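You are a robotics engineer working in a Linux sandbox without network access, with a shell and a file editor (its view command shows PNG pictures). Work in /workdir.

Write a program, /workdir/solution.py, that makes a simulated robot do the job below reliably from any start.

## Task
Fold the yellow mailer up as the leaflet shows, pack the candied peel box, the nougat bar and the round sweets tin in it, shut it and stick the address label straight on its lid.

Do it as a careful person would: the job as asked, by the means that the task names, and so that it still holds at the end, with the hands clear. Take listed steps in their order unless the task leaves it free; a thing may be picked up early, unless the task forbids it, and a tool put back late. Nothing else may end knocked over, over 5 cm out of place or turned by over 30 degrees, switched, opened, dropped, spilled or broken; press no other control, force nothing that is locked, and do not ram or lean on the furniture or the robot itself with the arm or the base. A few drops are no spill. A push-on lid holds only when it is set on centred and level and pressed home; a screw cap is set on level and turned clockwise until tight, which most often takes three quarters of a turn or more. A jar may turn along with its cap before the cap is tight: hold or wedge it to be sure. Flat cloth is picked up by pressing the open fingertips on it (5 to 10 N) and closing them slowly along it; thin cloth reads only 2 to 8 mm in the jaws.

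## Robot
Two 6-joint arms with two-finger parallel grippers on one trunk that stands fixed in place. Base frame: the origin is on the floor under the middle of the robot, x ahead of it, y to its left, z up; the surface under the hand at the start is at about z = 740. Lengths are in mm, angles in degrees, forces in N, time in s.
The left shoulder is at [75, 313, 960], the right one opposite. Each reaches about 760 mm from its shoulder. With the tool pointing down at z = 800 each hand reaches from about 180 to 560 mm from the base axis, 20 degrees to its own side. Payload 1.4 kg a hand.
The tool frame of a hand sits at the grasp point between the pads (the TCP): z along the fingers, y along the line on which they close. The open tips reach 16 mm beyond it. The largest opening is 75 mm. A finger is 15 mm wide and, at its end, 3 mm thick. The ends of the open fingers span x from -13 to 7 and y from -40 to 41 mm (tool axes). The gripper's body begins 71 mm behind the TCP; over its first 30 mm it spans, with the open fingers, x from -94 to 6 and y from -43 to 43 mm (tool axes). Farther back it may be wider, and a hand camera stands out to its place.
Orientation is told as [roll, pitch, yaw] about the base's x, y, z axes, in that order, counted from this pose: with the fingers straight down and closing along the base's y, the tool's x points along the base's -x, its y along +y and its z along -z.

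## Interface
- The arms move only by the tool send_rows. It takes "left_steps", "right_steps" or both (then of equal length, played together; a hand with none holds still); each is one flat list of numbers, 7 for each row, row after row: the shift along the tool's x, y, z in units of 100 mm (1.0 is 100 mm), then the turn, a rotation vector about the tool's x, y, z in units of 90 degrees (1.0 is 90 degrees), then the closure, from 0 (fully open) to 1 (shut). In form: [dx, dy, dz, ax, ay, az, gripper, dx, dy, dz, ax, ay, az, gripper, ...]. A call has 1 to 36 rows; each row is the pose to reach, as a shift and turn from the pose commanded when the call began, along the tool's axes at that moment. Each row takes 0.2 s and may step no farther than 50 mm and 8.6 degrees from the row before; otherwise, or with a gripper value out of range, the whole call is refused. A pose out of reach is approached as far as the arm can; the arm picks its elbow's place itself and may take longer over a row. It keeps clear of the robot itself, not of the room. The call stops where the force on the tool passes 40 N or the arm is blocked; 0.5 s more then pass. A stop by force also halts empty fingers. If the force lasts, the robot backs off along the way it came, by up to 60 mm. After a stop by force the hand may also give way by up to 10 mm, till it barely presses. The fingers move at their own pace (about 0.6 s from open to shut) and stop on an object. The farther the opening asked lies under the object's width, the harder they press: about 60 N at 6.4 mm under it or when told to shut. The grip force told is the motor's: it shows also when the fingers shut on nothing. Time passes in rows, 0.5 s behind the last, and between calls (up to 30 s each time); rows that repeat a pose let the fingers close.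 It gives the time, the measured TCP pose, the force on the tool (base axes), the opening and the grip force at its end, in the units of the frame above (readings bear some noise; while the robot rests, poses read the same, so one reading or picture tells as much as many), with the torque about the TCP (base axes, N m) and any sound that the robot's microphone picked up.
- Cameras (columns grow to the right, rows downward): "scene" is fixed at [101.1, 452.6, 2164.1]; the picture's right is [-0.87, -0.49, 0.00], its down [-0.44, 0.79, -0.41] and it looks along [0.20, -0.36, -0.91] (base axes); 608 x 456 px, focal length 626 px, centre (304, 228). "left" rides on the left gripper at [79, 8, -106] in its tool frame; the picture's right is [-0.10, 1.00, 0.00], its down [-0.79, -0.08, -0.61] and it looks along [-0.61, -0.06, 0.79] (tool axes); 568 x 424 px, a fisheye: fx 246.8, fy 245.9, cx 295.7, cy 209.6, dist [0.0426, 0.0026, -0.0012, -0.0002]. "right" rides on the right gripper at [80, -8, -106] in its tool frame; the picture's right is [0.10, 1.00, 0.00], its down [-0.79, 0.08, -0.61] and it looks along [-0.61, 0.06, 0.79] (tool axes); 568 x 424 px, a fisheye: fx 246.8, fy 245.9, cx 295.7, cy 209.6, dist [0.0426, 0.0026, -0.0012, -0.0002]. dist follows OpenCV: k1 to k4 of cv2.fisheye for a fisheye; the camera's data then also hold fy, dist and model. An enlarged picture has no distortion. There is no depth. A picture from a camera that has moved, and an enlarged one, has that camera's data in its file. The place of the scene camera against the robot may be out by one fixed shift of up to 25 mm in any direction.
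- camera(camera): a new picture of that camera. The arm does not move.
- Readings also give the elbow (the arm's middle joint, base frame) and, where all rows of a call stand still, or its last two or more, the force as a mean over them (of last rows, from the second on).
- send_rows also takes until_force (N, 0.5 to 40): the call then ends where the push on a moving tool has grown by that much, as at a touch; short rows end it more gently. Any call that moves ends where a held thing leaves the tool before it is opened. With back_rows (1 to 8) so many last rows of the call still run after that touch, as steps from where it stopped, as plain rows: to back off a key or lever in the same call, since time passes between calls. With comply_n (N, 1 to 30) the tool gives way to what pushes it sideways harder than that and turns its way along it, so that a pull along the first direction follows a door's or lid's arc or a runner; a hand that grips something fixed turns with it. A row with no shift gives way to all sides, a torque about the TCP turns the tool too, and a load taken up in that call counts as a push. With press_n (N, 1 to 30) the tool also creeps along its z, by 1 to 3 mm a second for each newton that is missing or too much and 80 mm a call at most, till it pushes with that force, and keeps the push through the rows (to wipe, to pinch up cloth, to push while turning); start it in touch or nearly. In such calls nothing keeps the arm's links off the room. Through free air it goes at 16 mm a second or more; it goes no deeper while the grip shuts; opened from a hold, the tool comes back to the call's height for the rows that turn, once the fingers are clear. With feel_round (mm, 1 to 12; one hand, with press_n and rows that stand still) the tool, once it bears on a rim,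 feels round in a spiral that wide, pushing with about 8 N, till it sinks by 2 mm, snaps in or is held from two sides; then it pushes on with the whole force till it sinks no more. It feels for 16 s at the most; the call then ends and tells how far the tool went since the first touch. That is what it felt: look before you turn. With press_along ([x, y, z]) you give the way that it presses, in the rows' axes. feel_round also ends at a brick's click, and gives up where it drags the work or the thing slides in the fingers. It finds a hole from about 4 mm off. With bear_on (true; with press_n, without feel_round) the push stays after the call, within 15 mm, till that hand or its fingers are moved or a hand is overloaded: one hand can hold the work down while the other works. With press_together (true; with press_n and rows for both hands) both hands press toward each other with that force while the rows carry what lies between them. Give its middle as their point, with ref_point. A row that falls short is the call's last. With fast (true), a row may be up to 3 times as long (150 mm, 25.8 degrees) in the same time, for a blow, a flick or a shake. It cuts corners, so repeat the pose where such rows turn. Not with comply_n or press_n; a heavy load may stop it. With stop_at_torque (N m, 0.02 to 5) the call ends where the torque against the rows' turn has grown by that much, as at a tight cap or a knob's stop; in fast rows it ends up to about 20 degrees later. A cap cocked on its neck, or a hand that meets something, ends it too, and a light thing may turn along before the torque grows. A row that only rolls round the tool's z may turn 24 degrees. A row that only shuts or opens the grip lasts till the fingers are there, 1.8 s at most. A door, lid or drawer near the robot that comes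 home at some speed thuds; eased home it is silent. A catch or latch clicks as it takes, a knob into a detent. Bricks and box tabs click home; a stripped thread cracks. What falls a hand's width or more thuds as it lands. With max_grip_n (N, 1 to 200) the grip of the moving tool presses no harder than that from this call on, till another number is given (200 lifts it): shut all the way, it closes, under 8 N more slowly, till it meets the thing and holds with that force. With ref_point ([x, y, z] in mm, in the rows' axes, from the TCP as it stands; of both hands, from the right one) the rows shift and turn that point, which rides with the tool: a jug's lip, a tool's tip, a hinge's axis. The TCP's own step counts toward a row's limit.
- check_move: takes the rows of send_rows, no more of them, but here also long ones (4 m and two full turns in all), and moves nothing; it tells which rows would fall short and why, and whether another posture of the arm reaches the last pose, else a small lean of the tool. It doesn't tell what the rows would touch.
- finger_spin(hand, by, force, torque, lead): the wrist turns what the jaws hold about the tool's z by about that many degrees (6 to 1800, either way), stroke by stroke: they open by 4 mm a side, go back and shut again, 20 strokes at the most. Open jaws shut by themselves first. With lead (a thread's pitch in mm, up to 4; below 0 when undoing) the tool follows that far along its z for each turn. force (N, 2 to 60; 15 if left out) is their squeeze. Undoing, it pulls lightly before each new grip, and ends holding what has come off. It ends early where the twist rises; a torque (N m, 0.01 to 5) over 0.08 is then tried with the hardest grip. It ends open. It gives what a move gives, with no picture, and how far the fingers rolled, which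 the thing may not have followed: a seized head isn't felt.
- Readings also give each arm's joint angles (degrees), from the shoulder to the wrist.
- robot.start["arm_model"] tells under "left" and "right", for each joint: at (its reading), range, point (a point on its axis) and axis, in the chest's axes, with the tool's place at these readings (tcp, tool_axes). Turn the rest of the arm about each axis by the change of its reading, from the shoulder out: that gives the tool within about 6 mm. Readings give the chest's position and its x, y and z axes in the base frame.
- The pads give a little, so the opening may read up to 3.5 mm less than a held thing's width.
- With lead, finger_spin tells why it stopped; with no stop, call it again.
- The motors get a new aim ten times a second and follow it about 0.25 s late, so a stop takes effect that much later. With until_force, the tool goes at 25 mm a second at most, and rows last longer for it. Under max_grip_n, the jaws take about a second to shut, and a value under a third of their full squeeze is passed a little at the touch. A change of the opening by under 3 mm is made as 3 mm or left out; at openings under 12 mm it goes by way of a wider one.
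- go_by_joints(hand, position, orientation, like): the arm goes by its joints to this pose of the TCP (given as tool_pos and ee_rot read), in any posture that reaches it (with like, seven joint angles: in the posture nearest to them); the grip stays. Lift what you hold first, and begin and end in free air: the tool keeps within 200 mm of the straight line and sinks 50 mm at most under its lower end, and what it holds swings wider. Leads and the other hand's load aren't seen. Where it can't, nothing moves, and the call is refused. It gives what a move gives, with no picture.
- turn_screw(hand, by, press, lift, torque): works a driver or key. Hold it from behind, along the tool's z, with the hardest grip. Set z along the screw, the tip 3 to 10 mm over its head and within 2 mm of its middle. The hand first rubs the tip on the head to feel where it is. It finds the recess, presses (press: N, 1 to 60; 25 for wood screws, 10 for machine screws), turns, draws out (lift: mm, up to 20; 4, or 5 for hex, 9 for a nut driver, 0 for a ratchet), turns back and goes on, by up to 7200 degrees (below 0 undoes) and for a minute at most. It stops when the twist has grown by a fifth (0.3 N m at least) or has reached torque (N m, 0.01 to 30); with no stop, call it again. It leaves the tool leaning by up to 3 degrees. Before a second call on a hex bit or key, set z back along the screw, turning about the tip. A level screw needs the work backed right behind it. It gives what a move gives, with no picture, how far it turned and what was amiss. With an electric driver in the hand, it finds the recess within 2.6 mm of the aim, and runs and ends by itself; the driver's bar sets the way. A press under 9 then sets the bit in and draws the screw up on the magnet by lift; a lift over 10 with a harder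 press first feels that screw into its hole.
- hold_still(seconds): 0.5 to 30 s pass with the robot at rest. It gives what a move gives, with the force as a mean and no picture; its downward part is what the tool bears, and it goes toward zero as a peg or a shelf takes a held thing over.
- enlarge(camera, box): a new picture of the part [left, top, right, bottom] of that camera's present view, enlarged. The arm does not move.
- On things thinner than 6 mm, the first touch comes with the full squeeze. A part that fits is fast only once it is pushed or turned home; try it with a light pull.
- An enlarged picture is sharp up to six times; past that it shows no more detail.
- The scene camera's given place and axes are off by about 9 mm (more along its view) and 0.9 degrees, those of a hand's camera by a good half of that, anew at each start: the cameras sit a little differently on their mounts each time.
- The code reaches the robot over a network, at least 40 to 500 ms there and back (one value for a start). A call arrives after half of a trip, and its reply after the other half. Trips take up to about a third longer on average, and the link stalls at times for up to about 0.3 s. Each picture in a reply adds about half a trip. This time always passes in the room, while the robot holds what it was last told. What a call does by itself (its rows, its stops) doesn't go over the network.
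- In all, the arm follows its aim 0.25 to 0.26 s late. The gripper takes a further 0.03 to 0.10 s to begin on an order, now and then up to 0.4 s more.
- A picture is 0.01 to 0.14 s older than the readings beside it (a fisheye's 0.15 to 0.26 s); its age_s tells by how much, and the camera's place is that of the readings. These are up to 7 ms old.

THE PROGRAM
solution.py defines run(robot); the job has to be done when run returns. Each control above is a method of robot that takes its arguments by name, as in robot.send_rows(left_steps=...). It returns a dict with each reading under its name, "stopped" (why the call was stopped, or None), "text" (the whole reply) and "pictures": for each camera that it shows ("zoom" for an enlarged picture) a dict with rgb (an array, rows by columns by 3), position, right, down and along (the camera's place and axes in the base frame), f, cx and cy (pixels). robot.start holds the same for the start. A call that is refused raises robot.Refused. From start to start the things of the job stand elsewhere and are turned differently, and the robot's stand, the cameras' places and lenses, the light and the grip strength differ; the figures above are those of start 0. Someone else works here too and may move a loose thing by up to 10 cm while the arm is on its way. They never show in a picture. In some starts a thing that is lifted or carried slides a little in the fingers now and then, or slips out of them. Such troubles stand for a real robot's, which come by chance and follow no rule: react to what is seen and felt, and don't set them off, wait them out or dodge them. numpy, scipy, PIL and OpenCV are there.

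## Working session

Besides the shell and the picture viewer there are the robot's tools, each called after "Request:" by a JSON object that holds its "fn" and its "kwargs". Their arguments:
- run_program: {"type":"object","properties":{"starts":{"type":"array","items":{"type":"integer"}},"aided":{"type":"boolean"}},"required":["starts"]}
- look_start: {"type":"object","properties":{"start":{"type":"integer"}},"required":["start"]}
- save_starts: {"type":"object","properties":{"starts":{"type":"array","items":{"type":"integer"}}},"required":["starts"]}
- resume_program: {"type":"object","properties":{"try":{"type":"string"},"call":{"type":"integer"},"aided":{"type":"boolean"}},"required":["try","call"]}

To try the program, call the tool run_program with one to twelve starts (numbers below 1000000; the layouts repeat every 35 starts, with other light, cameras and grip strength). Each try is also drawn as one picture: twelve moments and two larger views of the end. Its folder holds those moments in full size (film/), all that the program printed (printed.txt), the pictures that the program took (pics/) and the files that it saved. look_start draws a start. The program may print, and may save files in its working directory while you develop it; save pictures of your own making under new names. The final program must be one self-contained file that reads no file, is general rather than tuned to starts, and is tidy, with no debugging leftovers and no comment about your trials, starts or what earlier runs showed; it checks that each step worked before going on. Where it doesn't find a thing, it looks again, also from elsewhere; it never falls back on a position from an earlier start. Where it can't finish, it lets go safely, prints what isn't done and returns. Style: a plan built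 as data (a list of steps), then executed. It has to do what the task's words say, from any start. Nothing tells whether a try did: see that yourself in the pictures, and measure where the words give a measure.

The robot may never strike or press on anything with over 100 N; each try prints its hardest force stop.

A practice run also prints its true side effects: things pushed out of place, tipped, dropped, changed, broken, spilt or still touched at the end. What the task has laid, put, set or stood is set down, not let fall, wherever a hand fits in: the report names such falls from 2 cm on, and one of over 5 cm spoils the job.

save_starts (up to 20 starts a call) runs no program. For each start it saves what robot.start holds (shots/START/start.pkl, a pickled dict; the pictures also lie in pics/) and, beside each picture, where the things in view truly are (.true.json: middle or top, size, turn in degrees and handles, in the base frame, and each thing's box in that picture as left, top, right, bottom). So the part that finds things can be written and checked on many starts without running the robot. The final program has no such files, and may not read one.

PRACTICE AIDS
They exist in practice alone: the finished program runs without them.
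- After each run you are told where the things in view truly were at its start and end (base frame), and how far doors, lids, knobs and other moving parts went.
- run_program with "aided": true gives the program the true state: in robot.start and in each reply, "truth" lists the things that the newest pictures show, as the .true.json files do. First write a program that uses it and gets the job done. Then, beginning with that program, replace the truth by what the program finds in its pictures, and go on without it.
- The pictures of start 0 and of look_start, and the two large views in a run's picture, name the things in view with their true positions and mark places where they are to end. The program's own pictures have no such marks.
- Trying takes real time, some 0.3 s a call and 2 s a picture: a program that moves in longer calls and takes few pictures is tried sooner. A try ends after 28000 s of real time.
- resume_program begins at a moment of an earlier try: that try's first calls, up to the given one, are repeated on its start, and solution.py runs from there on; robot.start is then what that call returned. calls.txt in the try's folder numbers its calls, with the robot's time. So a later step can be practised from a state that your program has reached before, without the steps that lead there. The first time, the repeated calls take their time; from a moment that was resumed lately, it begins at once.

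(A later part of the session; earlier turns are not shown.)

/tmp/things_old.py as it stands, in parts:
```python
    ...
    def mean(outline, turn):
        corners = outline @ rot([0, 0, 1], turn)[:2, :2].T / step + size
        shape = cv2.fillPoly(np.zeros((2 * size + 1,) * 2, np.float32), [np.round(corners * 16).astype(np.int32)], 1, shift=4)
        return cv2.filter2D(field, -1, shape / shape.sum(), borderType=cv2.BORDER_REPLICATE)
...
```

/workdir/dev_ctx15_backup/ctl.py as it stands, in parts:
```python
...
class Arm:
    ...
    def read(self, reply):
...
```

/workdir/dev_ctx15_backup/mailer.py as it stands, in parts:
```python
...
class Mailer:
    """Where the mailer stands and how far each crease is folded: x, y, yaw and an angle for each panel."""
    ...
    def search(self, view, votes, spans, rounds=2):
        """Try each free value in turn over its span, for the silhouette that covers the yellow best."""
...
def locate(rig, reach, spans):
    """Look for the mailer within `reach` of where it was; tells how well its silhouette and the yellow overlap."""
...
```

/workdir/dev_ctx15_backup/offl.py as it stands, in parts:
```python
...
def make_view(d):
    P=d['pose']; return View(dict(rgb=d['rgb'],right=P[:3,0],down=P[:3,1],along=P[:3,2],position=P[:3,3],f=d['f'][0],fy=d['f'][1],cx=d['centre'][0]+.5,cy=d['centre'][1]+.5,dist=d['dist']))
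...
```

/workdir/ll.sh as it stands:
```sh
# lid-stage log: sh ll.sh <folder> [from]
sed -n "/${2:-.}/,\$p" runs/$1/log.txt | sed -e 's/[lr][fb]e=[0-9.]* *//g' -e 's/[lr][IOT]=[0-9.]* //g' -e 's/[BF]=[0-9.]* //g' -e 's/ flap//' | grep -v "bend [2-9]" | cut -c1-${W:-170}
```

```bash
cd /workdir; sed -n '/== 16/,/== 19/p' runs/079_start49/log.txt | grep -v "bend \|^   miss\|left the tool" | sed 's/ [lr][IOT]=[0-9.]*//g; s/ [lr][fb]e=[0-9]*//g' | cut -c1-200; sed -n 1,50p dev/mailer.py; sed -n 1,40p dev/things.py; ls runs/079_start49/pics | tr '\n' ' '
```

```text
== 16 roll and lock the right side wall call 318 t=657.6 box=397,24,-92,t0
321 THING find scene ts tin 0.95 512,245,766,-16 | 516,253,749-766,y-15,t0
326 THING hover ts tin 0.93 517,251,760,-17 | 516,253,749-766,y-15,t0
330 THING hover ts tin 0.88 518,250,760,-17 | 516,253,749-766,y-15,t0
331 down l:(6,-1,7) e(6,-1,5) L(26,-0) w74.1 f15 | B=89 F=89 box=397,24,-92,t0 lid=11 516,253,749-766,y-15,t0
333 shut l:(-2,2,7) e(-2,2,1) L(28,-0) w52.1 f2 | B=89 F=89 box=397,24,-92,t0 lid=11 516,253,749-766,y-15,t0
336 SEE 0.88 x=392 y=20 yaw=-93 | F=89 box=397,24,-92,t0 lid=11
340 over l:(34,-9,95) e(-0,-1,-1) L(-8,-28) w52.1 f3 | B=89 F=89 box=399,22,-90,t2 lid=11 380,-10,823-848,y-15,t7
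342 set l:(34,-7,12) e(-0,-2,1) L(-8,-28) w52.1 f4 | B=89 F=89 box=399,22,-90,t0 381,-11,742-766,y-15,t6
344 open l:(37,-4,13) e(3,1,1) L(-8,-29) w60.1 f2 | B=89 F=89 box=399,22,-90,t0 lid=11 382,-13,743-760,y-15,t0
349 SEE 0.77 x=402 y=18 yaw=-91 | box=408,22,-91,t0
350 THING packed ts tin 0.77 385,-17,763,-18 | 390,-13,743-760,y-16,t0
== 17 pack the round sweets tin call 350 t=706.7 box=408,22,-91,t0
353 THING find scene el box 0.93 533,322,766,-20 | 536,330,749-766,y-19,t0
358 THING hover el box 0.93 540,327,759,-19 | 536,330,749-766,y-19,t0
364 THING hover el box 0.89 542,325,757,-19 | 536,330,749-766,y-19,t0
365 down l:(13,2,8) e(6,2,6) L(27,-0) w71.7 f13 | B=89 box=408,22,-91,t0 lid=10 536,330,749-766,y-19,t0
367 shut l:(7,-0,7) e(-0,-0,1) L(28,-0) w49.4 f2 | B=89 box=408,22,-91,t0 lid=10 536,330,749-766,y-19,t0
370 SEE 0.78 x=402 y=18 yaw=-92 | F=89 box=408,22,-91,t0 lid=10
374 over l:(-27,-8,97) e(1,-0,1) L(2,-28) w49.4 f3 | B=89 F=89 box=417,17,-96,t0 lid=10 400,48,828-848,y-1,t3
376 set l:(-25,-4,13) e(3,1,5) L(1,-29) w49.4 f5 | B=89 F=89 box=413,19,-93,t0 402,46,743-768,y-2,t5
378 open l:(-26,-5,14) e(2,-0,1) L(2,-28) w57.4 f1 | B=89 F=89 box=413,19,-93,t0 400,47,743-760,y-1,t0
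383 SEE 0.73 x=409 y=13 yaw=-93 | box=415,18,-92,t0
384 THING packed el box 0.71 398,41,760,-1 | 402,46,743-760,y-1,t0
== 18 pack the candied peel box call 384 t=757.7 box=415,18,-92,t0
387 THING find scene at bar 0.90 555,399,766,-13 | 556,408,749-766,y-12,t0
392 THING hover at bar 0.90 561,403,756,-13 | 556,408,749-766,y-12,t0
397 THING hover at bar 0.84 559,405,760,-13 | 556,408,749-766,y-12,t0
398 down l:(5,2,10) e(5,2,8) L(27,-0) w55.9 f10 | B=89 F=89 box=415,18,-92,t0 lid=10 556,408,749-766,y-12,t0
400 shut l:(-2,-1,7) e(-2,-1,0) L(28,0) w33.2 f0 | B=89 F=89 box=415,18,-92,t0 lid=10 556,407,749-766,y-12,t0
403 SEE 0.73 x=396 y=13 yaw=-93 | F=89 box=415,18,-92,t0 lid=10
407 over l:(0,-14,92) e(-3,-4,-4) L(-28,-4) w33.2 f4 | B=89 F=89 box=415,18,-92,t0 lid=10 387,24,823-845,y-91,t5
   !408 send_rows None ['the left forearm leant on something, up to 5 N']
   !409 send_rows stopped in row 6 (left hand): the arm was blocked (forearm on something outside); the commanded pose is now the measured one ['the left forearm leant on something, up to 9 N']
409 set l:(21,22,58) e(-0,-0,-0) L(-33,-12) w33.2 f0 | B=89 F=89 box=415,18,-92,t4 lid=11 423,3,786-816,y-92,t13
   !410 send_rows None ['the left forearm leant on something, up to 6 N']
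   !411 send_rows None ['the left forearm leant on something, up to 7 N']
411 open l:(16,12,58) e(13,19,12) L(-31,-9) w41.2 f3 | B=89 F=89 box=416,18,-92,t5 lid=13 416,8,763-783,y-90,t5
   !412 send_rows None ['the left forearm leant on something, up to 7 N']
416 SEE 0.77 x=410 y=13 yaw=-93 | box=415,18,-92,t0
417 THING packed at bar 0.59 409,4,777,-91 | 414,8,760-777,y-90,t0
== 19 pack the nougat bar call 417 t=811.9 box=415,18,-92,t0
from ctl import *


def rectangle(u0, u1, v0, v1):
    return np.array([(u0, v0), (u1, v0), (u1, v1), (u0, v1)], float)


def panel_table():
    """Each panel's parent, a point on its crease, the crease's axis and its outline, all as the blank lies flat."""
    ear = np.array([(84.9, 56.5), (130.5, 56.5), (134.4, 60.5), (134.4, 108.5), (109.5, 122.8), (84.9, 124.5)])
    wing = np.array([(76.6, 129), (88, 130.5), (99, 135), (110, 142), (125, 156), (140, 173), (140, 201.5), (76.6, 223.5)])
    tuck = np.array([(-71.8, 229.6), (71.8, 229.6), (71.8, 274), (69, 286), (61, 293.5), (49, 296), (-49, 296), (-61, 293.5), (-69, 286), (-71.8, 274)])
    table = {'base': (None, (0, 54), (-1, 0, 0), rectangle(-88.3, 88.3, -54, 54)),
             'F': ('base', (0, -54), (-1, 0, 0), np.array([(-84.9, -126.3), (-11, -126.3), (0, -115.5), (11, -126.3), (84.9, -126.3), (84.9, -54), (-84.9, -54)])),
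             'B': ('base', (0, 54), (1, 0, 0), rectangle(-84.9, 84.9, 54, 127)),
             'lid': ('B', (0, 127), (1, 0, 0), rectangle(-76.6, 76.6, 127, 229.6)),
             'tuck': ('lid', (0, 229.6), (1, 0, 0), tuck)}
    for s, n in ((1, 'r'), (-1, 'l')):
        for name, parent, u, outline in [('fe', 'F', 84.9, ear * [1, -1]), ('be', 'B', 84.9, ear), ('W', 'lid', 76.6, wing),
                                         ('O', 'base', 88.3, rectangle(88.3, 161.3, -54.8, 54.8)),
                                         ('T', n + 'O', 161.3, rectangle(161.3, 168.2, -51, 51)),
                                         ('I', n + 'T', 168.2, np.array([(168.2, -51), (238, -48), (238, 48), (168.2, 51)]))]:
            table[n + name] = (parent, (s * u, 0), (0, -s, 0), outline * [s, 1])
    return table


PANELS = panel_table()


def panel_frames(angles):
    """For each panel, the motion that takes it from the flat blank to its folded place."""
    frames = {None: np.eye(4)}
    for name, (parent, point, axis, _) in PANELS.items():
        R = cv2.Rodrigues(np.radians(angles.get(name, 0.)) * np.array(axis, float))[0]
        point = np.array([*point, CARD / 2])
        frames[name] = frames[parent] @ rigid(R, point - R @ point)
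    return frames


def rim_samples():
    out = {}
    for name, (_, _, _, outline) in PANELS.items():
        if cv2.contourArea(outline.astype(np.float32), True) < 0:
            outline = outline[::-1]
        p, n, _ = edge_samples(outline, 5., 6.5) if name[1:] != 'T' else (np.zeros((0, 2)),) * 3
        keep = ~((np.abs(p[:, 0]) > 237) & (np.abs(np.abs(p[:, 1]) - 28) < 13))
        out[name] = np.c_[p, np.zeros(len(p))][keep], np.c_[-n[:, 1], n[:, 0], np.zeros(len(p))][keep]
    return out


from mailer import *


def circle(u, v, radius):
    turns = np.linspace(0, 2 * np.pi, 24, endpoint=False)
    return np.c_[u + radius * np.cos(turns), v + radius * np.sin(turns)]


# How a thing looks from above: patches of colour, each painted over those before it. The first is its surroundings, the second its
# outline, and a patch without a colour may look anyhow. `top` is its height over the table, `depth` that of its sides.
Thing = namedtuple('Thing', 'name top depth patches')
BOARD_COLOUR, CARD_COLOUR = (200, 170, 130), (195, 148, 22)
NOUGAT = Thing('nougat bar', 26, 17, [
    (BOARD_COLOUR, rectangle(-59, 59, -26, 26)), ((228, 215, 198), rectangle(-50, 50, -17, 17)), ((55, 130, 50), rectangle(-50, -34.7, -17, 17)),
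    ((228, 215, 105), circle(-42.3, 0, 5.5)), ((190, 160, 142), rectangle(-22.5, 38, -1.3, 10)), ((195, 183, 165), rectangle(-12, 27, -12, -6))])
PEEL = Thing('candied peel box', 26, 17, [
    (BOARD_COLOUR, rectangle(-47, 47, -34, 34)), ((52, 122, 62), rectangle(-38, 38, -25, 25)), ((110, 160, 90), rectangle(-33, -10, -8, 11)),
    ((228, 195, 45), circle(-17.4, -3.5, 7.5)), ((135, 172, 135), rectangle(-5, 34, 0, 10)), ((100, 152, 105), rectangle(2, 27, -10, -5))])
TIN = Thing('round sweets tin', 26, 17, [
    (BOARD_COLOUR, circle(0, 0, 35.5)), ((190, 36, 34), circle(0, 0, 26.5)), ((228, 205, 105), circle(0, 5.7, 11.4)),
    ((212, 125, 118), rectangle(-15, 15, -16.7, -10.5))])
BOARD = Thing('board', 9, 9, [
    ((175, 130, 85), rectangle(-91, 91, -136, 136)), (BOARD_COLOUR, rectangle(-75, 75, -120, 120)), (None, rectangle(-57, 57, -110, 104))])
LABEL = Thing('address label', 75, 0, [
    ((66, 68, 76), rectangle(-54, 54, -5, 92)), ((232, 228, 228), rectangle(-30, 30, -40, 40)), ((215, 150, 150), rectangle(-24, 24, 25.5, 34)),
    ((195, 190, 190), rectangle(-25, 22, -6, 7)), ((150, 147, 147), rectangle(-20.5, 20.5, -34, -15.5))])


def lying_on(thing, colour):
    outline = thing.patches[1][1]
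    return thing._replace(patches=[(colour, outline * (1 + 5 / np.abs(outline).max(0))), *thing.patches[1:]])


def tones(rgb):
    """Colours as ratios, which light and a camera's cast only shift."""
    r, g, b = np.moveaxis(np.log(np.asarray(rgb, np.float32) + 20), -1, 0)
    return np.stack([r - g, b - g, 0.6 * g], -1)


def portrait(thing, step, turn=0., eye=(0, 0, 1)):
331_zoom.json 331_zoom.png 363_zoom.json 363_zoom.png 365_zoom.json 365_zoom.png 366_zoom.json 366_zoom.png 372_left.json 372_left.png 376_left.json 376_left.png 382_zoom.json 382_zoom.png 396_zoom.json 396_zoom.png 397_zoom.json 397_zoom.png 399_zoom.json 399_zoom.png 400_zoom.json 400_zoom.png 405_left.json 405_left.png 411_left.json 411_left.png 418_zoom.json 418_zoom.png 431_zoom.json 431_zoom.png 432_zoom.json 432_zoom.png 434_zoom.json 434_zoom.png 435_zoom.json 435_zoom.png 440_left.json 440_left.png 445_left.json 445_left.png 452_zoom.json 452_zoom.png 465_zoom.json 465_zoom.png 466_zoom.json 466_zoom.png 489_zoom.json 489_zoom.png 503_zoom.json 503_zoom.png 513_zoom.json 513_zoom.png 530_zoom.json 530_zoom.png 535_zoom.json 535_zoom.png 567_zoom.json 567_zoom.png 568_zoom.json 568_zoom.png 579_zoom.json 579_zoom.png 580_zoom.json 580_zoom.png 590_zoom.json 590_zoom.png 591_zoom.json 591_zoom.png 593_zoom.json 593_zoom.png 594_zoom.json 594_zoom.png 596_zoom.json 596_zoom.png 597_zoom.json 597_zoom.png 602_right.json 602_right.png 614_zoom.json 614_zoom.png 630_zoom.json 630_zoom.png 631_zoom.json 631_zoom.png 640_zoom.json 640_zoom.png 641_zoom.json 641_zoom.png 642_zoom.json 642_zoom.png 651_zoom.json 651_zoom.png 652_zoom.json 652_zoom.png 653_zoom.json 653_zoom.png 662_zoom.json 662_zoom.png 663_zoom.json 663_zoom.png 664_zoom.json 664_zoom.png 665_zoom.json 665_zoom.png 686_zoom.json 686_zoom.png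 687_zoom.json 687_zoom.png 
```

```bash
cd /workdir; cat > pk.py <<'E'
import re,glob,sys,numpy as np
for f in sorted(glob.glob('runs/0[6-9]*/log.txt')+glob.glob('runs/1*/log.txt')):
    if f[5:8]<sys.argv[1]: continue
    L=open(f).read().split('\n'); out=[]; box=None; mine=None; lid=''
    for i,l in enumerate(L):
        m=re.search(r'box=(-?\d+),(-?\d+),(-?\d+)',l)
        if m: box=[float(x) for x in m.groups()]
        m=re.search(r'SEE ([\d.]+) x=(-?\d+) y=(-?\d+) yaw=(-?\d+)',l)
        if m: mine=[float(x) for x in m.groups()]
        if l.startswith('== 16'): lid=re.sub(r'.*yaw=\S+ | \|.*','',L[i-1])
        if 'down l' in l and not out and lid:
            m=re.search(r'lid=(\S+)',l); lid+=' T'+(m[1] if m else '0')
        m=re.search(r'THING packed (.{6}) ([\d.]+) (-?\d+),(-?\d+),\d+,(-?\d+) \| (?:(-?\d+),(-?\d+))?',l)
        if m:
            def rel(p,b):
                a=np.radians(b[2]); d=np.subtract(p,b[:2]); return f'{d@[np.cos(a),np.sin(a)]:.0f},{d@[-np.sin(a),np.cos(a)]:.0f}'
            out.append(f"{m[1][-3:]} {m[2]} s{mine[0]:.2f} ({rel([float(m[3]),float(m[4])],mine[1:])})"+(f"T({rel([float(m[6]),float(m[7])],box)})" if m[6] else ''))
    if out: print(f[5:16],lid,' '.join(out))
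E
python3 pk.py 069
```

```text
069_start0/ lid=-1 tuck=74 lW=83 rW=93 tin 0.83 s0.77 (35,-8)T(37,-8) box 0.77 s0.75 (-25,-2)T(-25,-2) bar 0.59 s0.82 (-7,-5)T(-4,-5)
069_start1/ lid=1 tuck=72 lW=94 rW=90 tin 0.81 s0.41 (39,-12)T(37,-11) box 0.64 s0.43 (-26,-6)T(-28,-6) bar 0.59 s0.59 (-8,-5)T(-6,-6)
069_start12 lid=0 tuck=71 lW=125 rW=88 tin 0.81 s0.73 (31,-12)T(33,-12) box 0.58 s0.70 (-20,3)T(-19,-1) bar 0.58 s0.83 (-10,-4)T(-8,-4)
069_start3/ lid=-1 tuck=67 lW=93 rW=69 tin 0.85 s0.79 (34,-11)T(35,-11) box 0.74 s0.73 (-27,-4)T(-27,-4) bar 0.71 s0.82 (-5,-5)T(-5,-4)
069_start5/ lid=0 tuck=69 lW=87 rW=86 tin 0.84 s0.67 (31,-6)T(31,-6) box 0.76 s0.68 (-26,-3)T(-26,-4) bar 0.54 s0.66 (-5,-4)T(-6,-3)
069_start6/ lid=-1 tuck=70 lW=95 rW=94 tin 0.84 s0.47 (32,-13)T(33,-11) box 0.70 s0.56 (-29,-6)T(-28,-7) bar 0.62 s0.52 (-5,-5)T(-2,-5)
069_start9/ lid=1 tuck=78 lW=93 rW=61 tin 0.83 s0.80 (33,-13)T(32,-13) box 0.18 s0.82 (96,39)T(-219,-21) box 0.71 s0.69 (-29,-3)T(-30,-2) bar 0.61 s0.78 (-4,-5)T(-6,-4)
071_start1/  tin 0.82 s0.54 (34,-8)T(37,-9)
071_start10 lid=-0 tuck=72 lW=110 rW=90 tin 0.83 s0.76 (30,-12)T(33,-11) box 0.75 s0.75 (-27,2)T(-25,1) bar 0.58 s0.81 (-8,-8)T(-5,-8)
071_start13 lid=1 tuck=72 lW=118 rW=88 tin 0.85 s0.67 (35,-10)T(35,-10) box 0.77 s0.59 (-29,-4)T(-29,-6) bar 0.46 s0.74 (-7,-9)T(-3,-9)
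071_start14  tin 0.79 s0.52 (32,-13)T(32,-8) box 0.71 s0.53 (-27,-2)T(-28,1) bar 0.48 s0.46 (0,-9)T(1,-5)
071_start7/ lid=3 tuck=70 lW=82 rW=96 tin 0.83 s0.55 (37,-10)T(38,-10) box 0.67 s0.51 (-28,-5)T(-27,-4) bar 0.63 s0.56 (-9,-7)T(-7,-7)
072_start11 B=89 lid=-1 lW=3 rW=0 T0 tin 0.80 s0.87 (34,-13)T(37,-12) box 0.71 s0.86 (-23,-4)T(-22,-3) bar 0.59 s0.88 (-0,-6)T(1,-5)
072_start15 B=89 lid=-2 lW=2 rW=1 T0 tin 0.85 s0.94 (33,-12)T(33,-11) box 0.77 s0.92 (-30,-4)T(-30,-4) bar 0.52 s0.95 (-5,-7)T(-2,-7)
072_start18 B=89 lid=-2 lW=2 rW=2 T0 tin 0.85 s0.93 (36,-10)T(37,-10) box 0.74 s0.93 (-26,-8)T(-26,-11) bar 0.70 s0.94 (-8,-5)T(-8,-5)
072_start19 B=89 lid=-1 lW=2 rW=1 T0 tin 0.85 s0.91 (33,-8)T(36,-8) box 0.79 s0.90 (-28,-3)T(-27,-5)
072_start3/ B=89 lid=-1 lW=2 rW=2 T0 tin 0.84 s0.91 (34,-12)T(34,-12) box 0.73 s0.91 (-28,-3)T(-29,-3) bar 0.71 s0.93 (-9,-3)T(-10,-3)
072_start4/ B=89 lid=-2 lW=2 rW=0 T0 tin 0.82 s0.90 (32,-13)T(32,-13) box 0.75 s0.89 (-29,-7)T(-29,-8)
072_start8/ B=89 lid=-2 lW=1 rW=1 T0 T0 tin 0.85 s0.93 (33,-9)T(34,-8) box 0.73 s0.92 (-29,-7)T(-30,-9)
073_start35 B=90 lid=-1 lW=2 rW=0 T0 tin 0.84 s0.93 (34,-12)T(36,-11) box 0.79 s0.92 (-26,-2)T(-25,-3) bar 0.59 s0.94 (-9,-5)T(-5,-5)
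073_start36 B=89 lid=-2 lW=2 rW=1 T0 tin 0.85 s0.93 (33,-12)T(33,-12) box 0.77 s0.93 (-27,-5)T(-28,-6) bar 0.60 s0.94 (-8,-9)T(-7,-9)
073_start37 B=89 lid=-1 lW=2 rW=1 T0 tin 0.85 s0.92 (35,-12)T(35,-12) box 0.77 s0.92 (-26,-3)T(-27,-3) bar 0.54 s0.94 (-7,-7)T(-7,-6)
073_start40 B=89 lid=-2 lW=2 rW=1 T0 tin 0.84 s0.92 (36,-11)T(35,-11) box 0.72 s0.91 (-27,-10)T(-28,-11) bar 0.57 s0.93 (-4,-9)T(-6,-8)
073_start44 B=89 lid=-1 lW=2 rW=3 T0 tin 0.84 s0.92 (35,-10)T(37,-11) box 0.75 s0.92 (-31,-6)T(-29,-9) bar 0.65 s0.94 (-8,-7)T(-5,-6)
073_start52 B=89 lid=-2 lW=2 rW=0 T0 tin 0.86 s0.88 (33,-7)T(35,-7) box 0.76 s0.87 (-27,-6)T(-26,-7) bar 0.62 s0.90 (-0,-5)T(1,-5)
073_start53 B=89 lid=-2 lW=2 rW=1 T0 tin 0.85 s0.93 (34,-6)T(35,-7) box 0.77 s0.93 (-28,-4)T(-27,-5) bar 0.59 s0.94 (-7,-6)T(-5,-5)
073_start54 B=89 lid=-2 lW=2 rW=0 T0 tin 0.82 s0.91 (34,-11)T(37,-11) box 0.63 s0.89 (-25,-5)T(-24,-4) bar 0.54 s0.91 (-13,-10)T(-11,-9)
079_start49 B=91 lid=2 lW=-20 rW=-3 T11 tin 0.77 s0.77 (35,-16)T(35,-17) box 0.71 s0.73 (-27,-12)T(-28,-14) bar 0.59 s0.77 (9,-1)T(10,-1)
```

```bash
cd /workdir; for s in 073_start40 072_start18; do sed -n '/== 16/,/== 18/p' runs/$s/log.txt | grep  " shut \| over \| set \| open \|SEE\|packed\|hover\| down " | sed 's/ [lr][IOT]=[0-9.]*//g; s/ [lr][fb]e=[0-9]*//g; s/ [BF]=[0-9]*//g' | cut -c1-130; done
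```

```text
350 THING hover ts tin 0.93 433,359,760,-19 | 445,352,749-766,y-18,t0
354 THING hover ts tin 0.87 436,358,761,-18 | 445,352,749-766,y-18,t0
355 down l:(7,2,9) e(7,2,6) L(26,0) w74.8 f16 | box=395,7,-93,t0 446,352,749-766,y-18,t0
357 shut l:(-2,-0,8) e(-2,-0,2) L(28,0) w52.0 f2 | box=395,7,-93,t0 446,350,749-766,y-18,t0
360 SEE 0.98 x=390 y=21 yaw=-91 | box=395,7,-93,t0
363 over l:(34,-8,96) e(-0,0,-0) L(-8,-28) w52.0 f1 | box=395,7,-93,t0 379,-26,821-846,y-15,t8
365 set l:(35,-4,15) e(1,1,4) L(-8,-28) w52.0 f4 | box=395,7,-93,t0 381,-25,743-764,y-14,t4
367 open l:(37,-3,16) e(3,2,1) L(-9,-28) w59.8 f3 | box=395,7,-93,t0 382,-27,743-760,y-14,t0
372 SEE 0.92 x=390 y=22 yaw=-91 | box=395,7,-93,t0
373 THING packed ts tin 0.84 378,-14,763,-13 | 382,-27,743-760,y-14,t0
380 THING hover el box 0.93 460,431,757,-20 | 471,428,749-766,y-22,t0
383 THING hover el box 0.89 463,430,759,-20 | 471,428,749-766,y-22,t0
384 down l:(11,3,13) e(4,3,11) L(27,-0) w71.7 f14 | box=395,7,-93,t0 471,428,749-766,y-22,t0
386 shut l:(6,-2,7) e(-1,-2,0) L(28,0) w49.3 f1 | box=395,7,-93,t0 471,428,749-766,y-22,t0
389 SEE 0.91 x=390 y=21 yaw=-91 | box=395,7,-93,t0
392 over l:(-27,-7,96) e(1,1,-0) L(2,-28) w49.3 f3 | box=395,7,-93,t0 387,36,827-846,y-3,t2
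394 set l:(-30,-9,13) e(-2,-4,5) L(3,-28) w49.3 f7 | box=394,7,-93,t0 384,38,743-762,y-3,t2
396 open l:(-28,-7,14) e(-0,-2,1) L(2,-28) w57.5 f3 | box=394,7,-93,t0 385,36,743-760,y-3,t0
401 SEE 0.91 x=390 y=22 yaw=-91 | box=394,7,-93,t0
402 THING packed el box 0.72 380,49,760,-2 | 385,36,743-760,y-3,t0
303 THING hover ts tin 0.90 406,382,762,104 | 411,386,749-766,y106,t0
307 THING hover ts tin 0.84 407,382,763,105 | 411,386,749-766,y106,t0
308 down l:(8,1,8) e(8,1,6) L(26,-0) w72.5 f18 | box=408,19,-90,t0 411,386,749-766,y106,t0
310 shut l:(-0,2,5) e(-0,2,-2) L(28,-1) w52.4 f2 | box=408,19,-90,t0 411,383,749-766,y105,t0
313 SEE 0.98 x=391 y=15 yaw=-91 | box=408,19,-90,t0
317 over l:(34,-7,97) e(-0,1,1) L(-8,-28) w52.4 f2 | box=408,19,-90,t0 395,-18,827-852,y105,t7
319 set l:(33,-8,11) e(-1,-3,-0) L(-7,-28) w52.4 f4 | box=408,19,-90,t0 394,-14,742-766,y105,t6
321 open l:(37,-3,14) e(3,2,3) L(-8,-29) w60.3 f2 | box=407,17,-89,t0 398,-20,743-760,y106,t0
326 SEE 0.93 x=389 y=13 yaw=-89 | box=407,17,-89,t0
327 THING packed ts tin 0.85 380,-23,763,104 | 398,-20,743-760,y106,t0
334 THING hover el box 0.88 325,372,762,101 | 334,364,749-766,y102,t0
337 THING hover el box 0.84 325,371,763,101 | 334,364,749-766,y102,t0
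338 down l:(6,-4,9) e(-1,-4,7) L(28,1) w71.7 f13 | box=407,17,-89,t0 334,364,749-766,y102,t0
340 shut l:(6,1,7) e(-1,1,1) L(28,0) w49.3 f1 | box=407,17,-89,t0 335,365,749-766,y102,t0
343 SEE 0.93 x=389 y=13 yaw=-90 | box=407,17,-89,t0
346 over l:(-28,-7,95) e(-0,1,-1) L(2,-28) w49.3 f2 | box=407,17,-89,t0 396,44,825-845,y1,t2
348 set l:(-27,-6,12) e(1,-1,4) L(2,-28) w49.3 f3 | box=407,17,-89,t0 396,43,743-761,y1,t1
350 open l:(-27,-5,12) e(1,0,0) L(2,-28) w57.3 f1 | box=407,17,-89,t0 396,43,743-760,y1,t0
355 SEE 0.93 x=388 y=13 yaw=-90 | box=407,17,-89,t0
356 THING packed el box 0.74 380,39,760,0 | 396,43,743-760,y1,t0
```

```bash
cd /workdir; cat > pk2.py <<'E'
import re,glob,sys,numpy as np
D={}
for f in sorted(glob.glob('runs/0[6-9]*/log.txt')+glob.glob('runs/1*/log.txt')):
    if f[5:8]<sys.argv[1]: continue
    for l in open(f):
        m=re.search(r'THING hover (.{6}) [\d.]+ (-?\d+),(-?\d+),(\d+)',l)
        if m: name=m[1]
        m=re.search(r' down l:\((-?\d+),(-?\d+),(-?\d+)\)',l)
        if m: down=float(m[3])
        m=re.search(r' shut l:\(.*?\) e\((-?\d+)',l)
        if m: e=float(m[1])
        m=re.search(r' over l:\((-?\d+),(-?\d+),(-?\d+)\).*box=(-?\d+),(-?\d+),(-?\d+).* (-?\d+),(-?\d+),\d+-\d+,y',l)
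        if m:
            u,v,z,bx,by,a,x,y=map(float,m.groups()); a=np.radians(a); d=np.array([x-bx,y-by]); U,V=d@[np.cos(a),np.sin(a)],d@[-np.sin(a),np.cos(a)]
            off=(U-u if 'bar' in name else V-v-7*('box' in name))
            if abs(off)<30: D.setdefault(name,[]).append((down,e,off))
for n,d in D.items():
    d=np.array(d); A=np.c_[d[:,:2],np.ones(len(d))]; c=np.linalg.lstsq(A,d[:,2],rcond=None)[0]
    print(n,len(d),'mean',d.mean(0).round(1),'sd',d.std(0).round(1),'fit',c.round(2),'res',(A@c-d[:,2]).std().round(1),'range',d[:,2].min().round(),d[:,2].max().round())
E
python3 pk2.py 069
```

```text
ts tin 29 mean [ 8.5 -0.5 -4.7] sd [0.8 1.4 2.1] fit [-0.09  0.88 -3.51] res 1.7 range -10.0 -1.0
el box 28 mean [ 9.3 -0.4 -7.4] sd [1.2 1.  4.2] fit [ 0.01  1.29 -6.97] res 4.0 range -20.0 -1.0
at bar 24 mean [10.6 -0.5 -8. ] sd [2. 1. 3.] fit [-1.05 -0.01  3.09] res 2.2 range -14.0 -3.0
```

```bash
cd /workdir; sed -n 50,200p dev/mailer.py; cat dev/offl.py; cat dev/ed.py
```

```text
RIMS = rim_samples()


class Mailer:
    """Where the mailer stands and how far each crease is folded: x, y, yaw and an angle for each panel."""

    def __init__(self, pose):
        self.state = {}
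        self.pose = pose

    @property
    def pose(self):
        return flat_pose(self.state['x'], self.state['y'], self.state['yaw'])

    @pose.setter
    def pose(self, T):
        self.state.update(x=T[0, 3], y=T[1, 3], yaw=untwist(T)[5])

    @staticmethod
    def frames(state):
        pose = flat_pose(state['x'], state['y'], state['yaw'])
        return {name: pose @ T for name, T in panel_frames(state).items() if name}

    def faces(self, state, eye):
        """Each panel's frame, on that face of the card which is turned toward the eye."""
        return {name: T @ rigid(p=[0, 0, 0.3 + (CARD - 0.6) * (T[:3, 2] @ (eye - T[:3, 3]) > 0)]) for name, T in self.frames(state).items()}

    def corners(self, state, eye=(0, 0, 2000)):
        return [apply(T, np.c_[PANELS[name][3], np.zeros(len(PANELS[name][3]))]) for name, T in self.faces(state, eye).items()]

    def silhouette(self, view, state, scale=1.):
        corners = self.corners(state, view.pose[:3, 3])
        px = np.round(((view.project(np.vstack(corners)) + 0.5) * scale - 0.5) * 16).astype(np.int32)
        mask = np.zeros((np.array(view.bright.shape) * scale).astype(int), np.uint8)
        for outline in np.split(px, np.cumsum([len(c) for c in corners])[:-1]):
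            cv2.fillPoly(mask, [outline], 1, shift=4)
        return mask

    def rim(self, state, eye):
        frames = self.faces(state, eye)
        return (np.vstack([apply(frames[name], p) for name, (p, _) in RIMS.items()]),
                np.vstack([d @ frames[name][:3, :3].T for name, (_, d) in RIMS.items()]))

    def search(self, view, votes, spans, rounds=2):
        """Try each free value in turn over its span, for the silhouette that covers the yellow best."""
        small = cv2.resize(votes, None, fx=0.5, fy=0.5, interpolation=cv2.INTER_AREA)
        start = dict(self.state)
        for k in range(rounds):
            for name, span in spans.items():
                values = self.state.get(name, 0.) + np.linspace(-span, span, 13) / (1 + 2 * k)
                scores = [np.sum(small[:m.shape[0], :m.shape[1]] * m) - 6 * ((x - start.get(name, 0.)) / span) ** 2 for x in values
                          for m in [self.silhouette(view, {**self.state, name: x}, 0.5)]]
                self.state[name] = values[np.argmax(scores)]

    def refine(self, view, votes, spans, reaches=(8, 4, 2)):
        """Lay the silhouette's rim on the yellow's edges."""
        names, start, eye = list(spans), dict(self.state), view.pose[:3, 3]
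        usual, spread = np.array([start.get(n, 0.) for n in names]), np.array([spans[n] for n in names], float)
        for reach in reaches:
            X, D = self.rim(self.state, eye)
            px = view.project(X)
            along = view.project(X + D) - px
            n = np.c_[along[:, 1], -along[:, 0]] / (np.linalg.norm(along, axis=1, keepdims=True) + 1e-9)
            mask = self.silhouette(view, self.state).astype(np.float32)
            cover = view.sample(mask, px[:, None] + np.array([-7, -3, 3, 7])[None, :, None] * n[:, None])
            side = cover[:, :2].mean(1) - cover[:, 2:].mean(1)
            n *= np.sign(side)[:, None]
            ts = np.arange(-reach - 3, reach + 3.01, 0.5)
            line = px[:, None] + ts[None, :, None] * n[:, None]
            y, known = view.sample(view.yellow, line), view.sample(votes, line) != 0
            drop = y[:, 4:-8] - y[:, 8:-4]
            k = np.argmax(drop, 1).clip(1, drop.shape[1] - 2)
            a, b, c = (drop[np.arange(len(k)), k + i] for i in (-1, 0, 1))
            edge = px + (ts[k + 6] + 0.5 * np.clip((a - c) / (2 * np.minimum(a - 2 * b + c, -1e-6)), -1, 1))[:, None] * n
            ok = (np.abs(side) > 0.9) & known[:, 0] & known[:, -1] & (b > 0.12) & (b >= np.maximum(a, c))

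            def errors(x):
                at = view.project(self.rim({**start, **dict(zip(names, usual + spread * x))}, eye)[0][ok])
                return np.r_[np.sum((at - edge[ok]) * n[ok], 1), x * 0.7]
            now = (np.array([self.state.get(n, 0.) for n in names]) - usual) / spread
            fit = least_squares(lambda x: errors(x.clip(-1.4, 1.4)), now.clip(-1.3, 1.3), loss='cauchy', f_scale=reach / 3, max_nfev=5)
            self.state.update(zip(names, usual + spread * fit.x.clip(-1.4, 1.4)))


def bridge_flutes(view, near):
    """Paint over the card's cut edges where there is card on both sides of them."""
    size = int(2.6 * view.f[0] / np.linalg.norm(near - view.pose[:3, 3])) * 2 + 3
    view.yellow = cv2.morphologyEx(cv2.GaussianBlur(view.yellow, (0, 0), 0.6), cv2.MORPH_CLOSE, cv2.getStructuringElement(cv2.MORPH_ELLIPSE, (size, size)))


def yellow_votes(view, split):
    """For each pixel: 1 where the card is, -1 where the table is, 0 for what may hide the card (dark, white or grey)."""
    smooth = cv2.GaussianBlur(view.rgb.astype(np.float32), (0, 0), 1.2)
    total = smooth.sum(2) + 30
    warm = (smooth[..., 0] - smooth[..., 2]) / total
    return np.where(view.yellow > split[0], 1, np.where((warm > split[1]) & (view.bright > split[2]), -1, 0)).astype(np.float32)


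def colour_split(view, mailer):
    """Limits between the card, the table and the robot, from a picture in which the mailer's place is known."""
    mask = mailer.silhouette(view, mailer.state)
    inside = cv2.erode(mask, np.ones((7, 7))) > 0
    around = (cv2.dilate(mask, np.ones((31, 31))) > 0) & (cv2.dilate(mask, np.ones((9, 9))) == 0)
    r, g, b = np.median(view.rgb[around].astype(float), 0)
    return (np.median(view.yellow[inside]) + np.median(view.yellow[around])) / 2, 0.62 * (r - b) / (r + g + b + 30), 0.35 * r


def locate(rig, reach, spans):
    """Look for the mailer within `reach` of where it was; tells how well its silhouette and the yellow overlap."""
    box = rig.mailer
    view = rig.zoom(np.vstack(box.corners(box.state)), 6 + 0.45 * reach)
    bridge_flutes(view, box.pose[:3, 3])
    votes = yellow_votes(view, rig.split)
    spans = {'x': reach, 'y': reach, 'yaw': 5 + reach / 4.5, **spans}
    box.search(view, votes, spans)
    box.refine(view, votes, spans)
    rig.view = view
    inside = box.silhouette(view, box.state) > 0
    patches = cv2.connectedComponents((votes > 0).astype(np.uint8))[1]
    card = np.isin(patches, patches[inside & (votes > 0)])
    return np.sum(inside & card) / max(np.sum(inside & (votes < 0) | card), 0.3 * inside.sum(), 1)


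def thin_lines(view, width):
    """How strongly each pixel belongs to a line on the yellow that is no wider than this."""
    size = int(width * view.f[0] / (view.pose[2, 3] - TABLE)) * 2 + 3
    return cv2.morphologyEx(view.yellow, cv2.MORPH_BLACKHAT, np.ones((size, size)))


def ear_is_in(view, state, ear):
    """Whether the cut top edge of an ear shows where it lies when folded in, rather than where it sticks out."""
    wall, _, _, outline = PANELS[ear]
    edge = np.vstack([np.linspace(outline[5], outline[4], 9)[2:], np.linspace(outline[4], outline[3], 9)[1:]])
    edge = np.c_[edge, np.full(len(edge), CARD / 2)]
    lines = np.minimum(cv2.GaussianBlur(thin_lines(view, 2.6), (0, 0), 1.2), 0.3)
    shifts = np.array([[(x, y, 0)] for x in (-2, 0, 2) for y in (-2, 0, 2)])
    out, folded = (max(view.sample(lines, view.project(apply(Mailer.frames({**state, wall: lean, ear: angle})[ear], edge) + shifts)).mean(1).max()
                       for angle in angles for lean in range(52, 95, 3)) for angles in (range(-8, 41, 4), range(64, 121, 4)))
    log('ear', ear, out, folded)
    return out < max(0.75 * folded, 0.06)


def table_edge(view, blank):
    """How far from the robot the table begins: where it grows brightest on the way to the blank."""
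    xs, ys = blank[0, 3] + np.arange(-215, -90, 2), blank[1, 3] + np.arange(-340, 341, 8)
    green = np.log(view.sample(view.rgb[..., 1].astype(np.float32), view.project([[(x, y, TABLE) for y in ys] for x in xs])) + 10)
    return xs[np.argmax(np.median(green[4:] - green[:-4], 1)) + 2]
"""Dev only: pictures of a run as Views."""
import json, pickle, glob
from PIL import Image
from mailer import *
def load_view(png):
    d=json.load(open(png[:-4]+'.json')); d['rgb']=np.array(Image.open(png).convert('RGB')); return View(d)
def load_rig(run,n): return pickle.load(open(glob.glob(f'/workdir/runs/{run}*/state_{n}.pkl')[0],'rb'))
def make_view(d):
    P=d['pose']; return View(dict(rgb=d['rgb'],right=P[:3,0],down=P[:3,1],along=P[:3,2],position=P[:3,3],f=d['f'][0],fy=d['f'][1],cx=d['centre'][0]+.5,cy=d['centre'][1]+.5,dist=d['dist']))
def load_views(folder):
    D,T=pickle.load(open(folder+'/views.pkl','rb')); return [(n,make_view(d)) for n,d in D],T
def sheet(ims,cols,size=(400,300),name='/workdir/pics/t.png'):
    ims=[cv2.resize(np.ascontiguousarray(i),size,interpolation=cv2.INTER_AREA) for i in ims]; ims+=[0*ims[0]]*(-len(ims)%cols)
    cv2.imwrite(name,np.vstack([np.hstack(ims[i:i+cols]) for i in range(0,len(ims),cols)])[:,:,::-1])
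def edit(p,*pairs):
    p='/workdir/dev/'+p; s=open(p).read()
    for a,b in pairs:
        if isinstance(a,tuple):
            i=s.index(a[0]); j=s.index(a[1],i+1) if a[1] else len(s); s=s[:i]+b+s[j:]
        else:
            assert s.count(a)==1,(p,a,s.count(a)); s=s.replace(a,b)
    open(p,'w').write(s)
```

```bash
cd /workdir; cat > t16.py <<'E'
import sys,re,glob; sys.path.insert(0,'dev')
from offl import *
import mailer
class R: pass
def run(f,spans,init):
    d,state,_,split,truth=pickle.load(open(f,'rb')); r=R(); r.split=split; r.mailer=Mailer(np.eye(4)); r.mailer.state=dict(state); r.mailer.state.update(x=392,y=15,yaw=-90,B=90,lW=0,rW=0,lid=init)
    r.zoom=lambda *a:make_view(d); out=''
    for k in range(2):
        q=locate(r,20,spans); s=r.mailer.state; out+=f" {q:.2f} x{s['x']:.0f} lid{s['lid']:.1f}"
    return out
for d in sorted(glob.glob('runs/07[239]*')):
    m=re.search(r'== 16.*call (\d+)',open(d+'/log.txt').read())
    if m:
        f=f'{d}/see_{int(m[1]):04d}.pkl'
        print(d[5:],run(f,dict(lid=10),4),'|',run(f,dict(lid=10,lW=15,rW=15),4))
E
python3 t16.py
```

```text
072_start11  0.98 x394 lid-2.6 0.98 x394 lid-2.6 |  0.98 x394 lid-2.6 0.98 x394 lid-2.6
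072_start15  0.98 x392 lid-3.3 0.98 x392 lid-3.3 |  0.98 x392 lid-3.3 0.98 x392 lid-3.3
072_start18  0.98 x391 lid-3.7 0.98 x391 lid-3.7 |  0.98 x391 lid-3.7 0.98 x391 lid-3.7
072_start19  0.98 x390 lid-2.3 0.98 x390 lid-2.3 |  0.98 x391 lid-2.2 0.98 x391 lid-2.2
072_start3  0.98 x387 lid-2.8 0.98 x387 lid-2.8 |  0.98 x387 lid-2.8 0.98 x387 lid-2.8
072_start4  0.98 x391 lid-3.4 0.98 x391 lid-3.4 |  0.98 x391 lid-3.4 0.98 x391 lid-3.4
072_start8  0.98 x389 lid-2.5 0.98 x389 lid-2.5 |  0.98 x390 lid-2.4 0.98 x390 lid-2.4
073_start35  0.98 x389 lid-1.4 0.98 x389 lid-1.4 |  0.98 x390 lid-1.3 0.98 x390 lid-1.3
073_start36  0.97 x393 lid-2.8 0.98 x393 lid-2.8 |  0.98 x393 lid-2.7 0.98 x393 lid-2.7
073_start37  0.98 x393 lid-3.2 0.98 x393 lid-3.2 |  0.98 x394 lid-3.0 0.98 x394 lid-3.0
073_start40  0.97 x390 lid-2.5 0.97 x390 lid-2.5 |  0.98 x391 lid-2.2 0.98 x390 lid-2.5
073_start44  0.98 x390 lid-3.4 0.98 x390 lid-3.4 |  0.98 x391 lid-3.2 0.98 x391 lid-3.2
073_start51  0.96 x393 lid-2.3 0.96 x392 lid-2.5 |  0.96 x393 lid-2.5 0.96 x392 lid-2.5
073_start52  0.98 x389 lid-3.0 0.98 x389 lid-3.0 |  0.98 x390 lid-2.9 0.98 x390 lid-2.9
073_start53  0.98 x390 lid-3.5 0.98 x390 lid-3.5 |  0.98 x390 lid-3.5 0.98 x390 lid-3.5
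073_start54  0.98 x386 lid-3.1 0.98 x386 lid-3.1 |  0.98 x388 lid-2.3 0.98 x386 lid-3.1
079_start49  0.95 x392 lid6.3 0.94 x392 lid6.3 |  0.95 x392 lid6.3 0.95 x392 lid6.3
```

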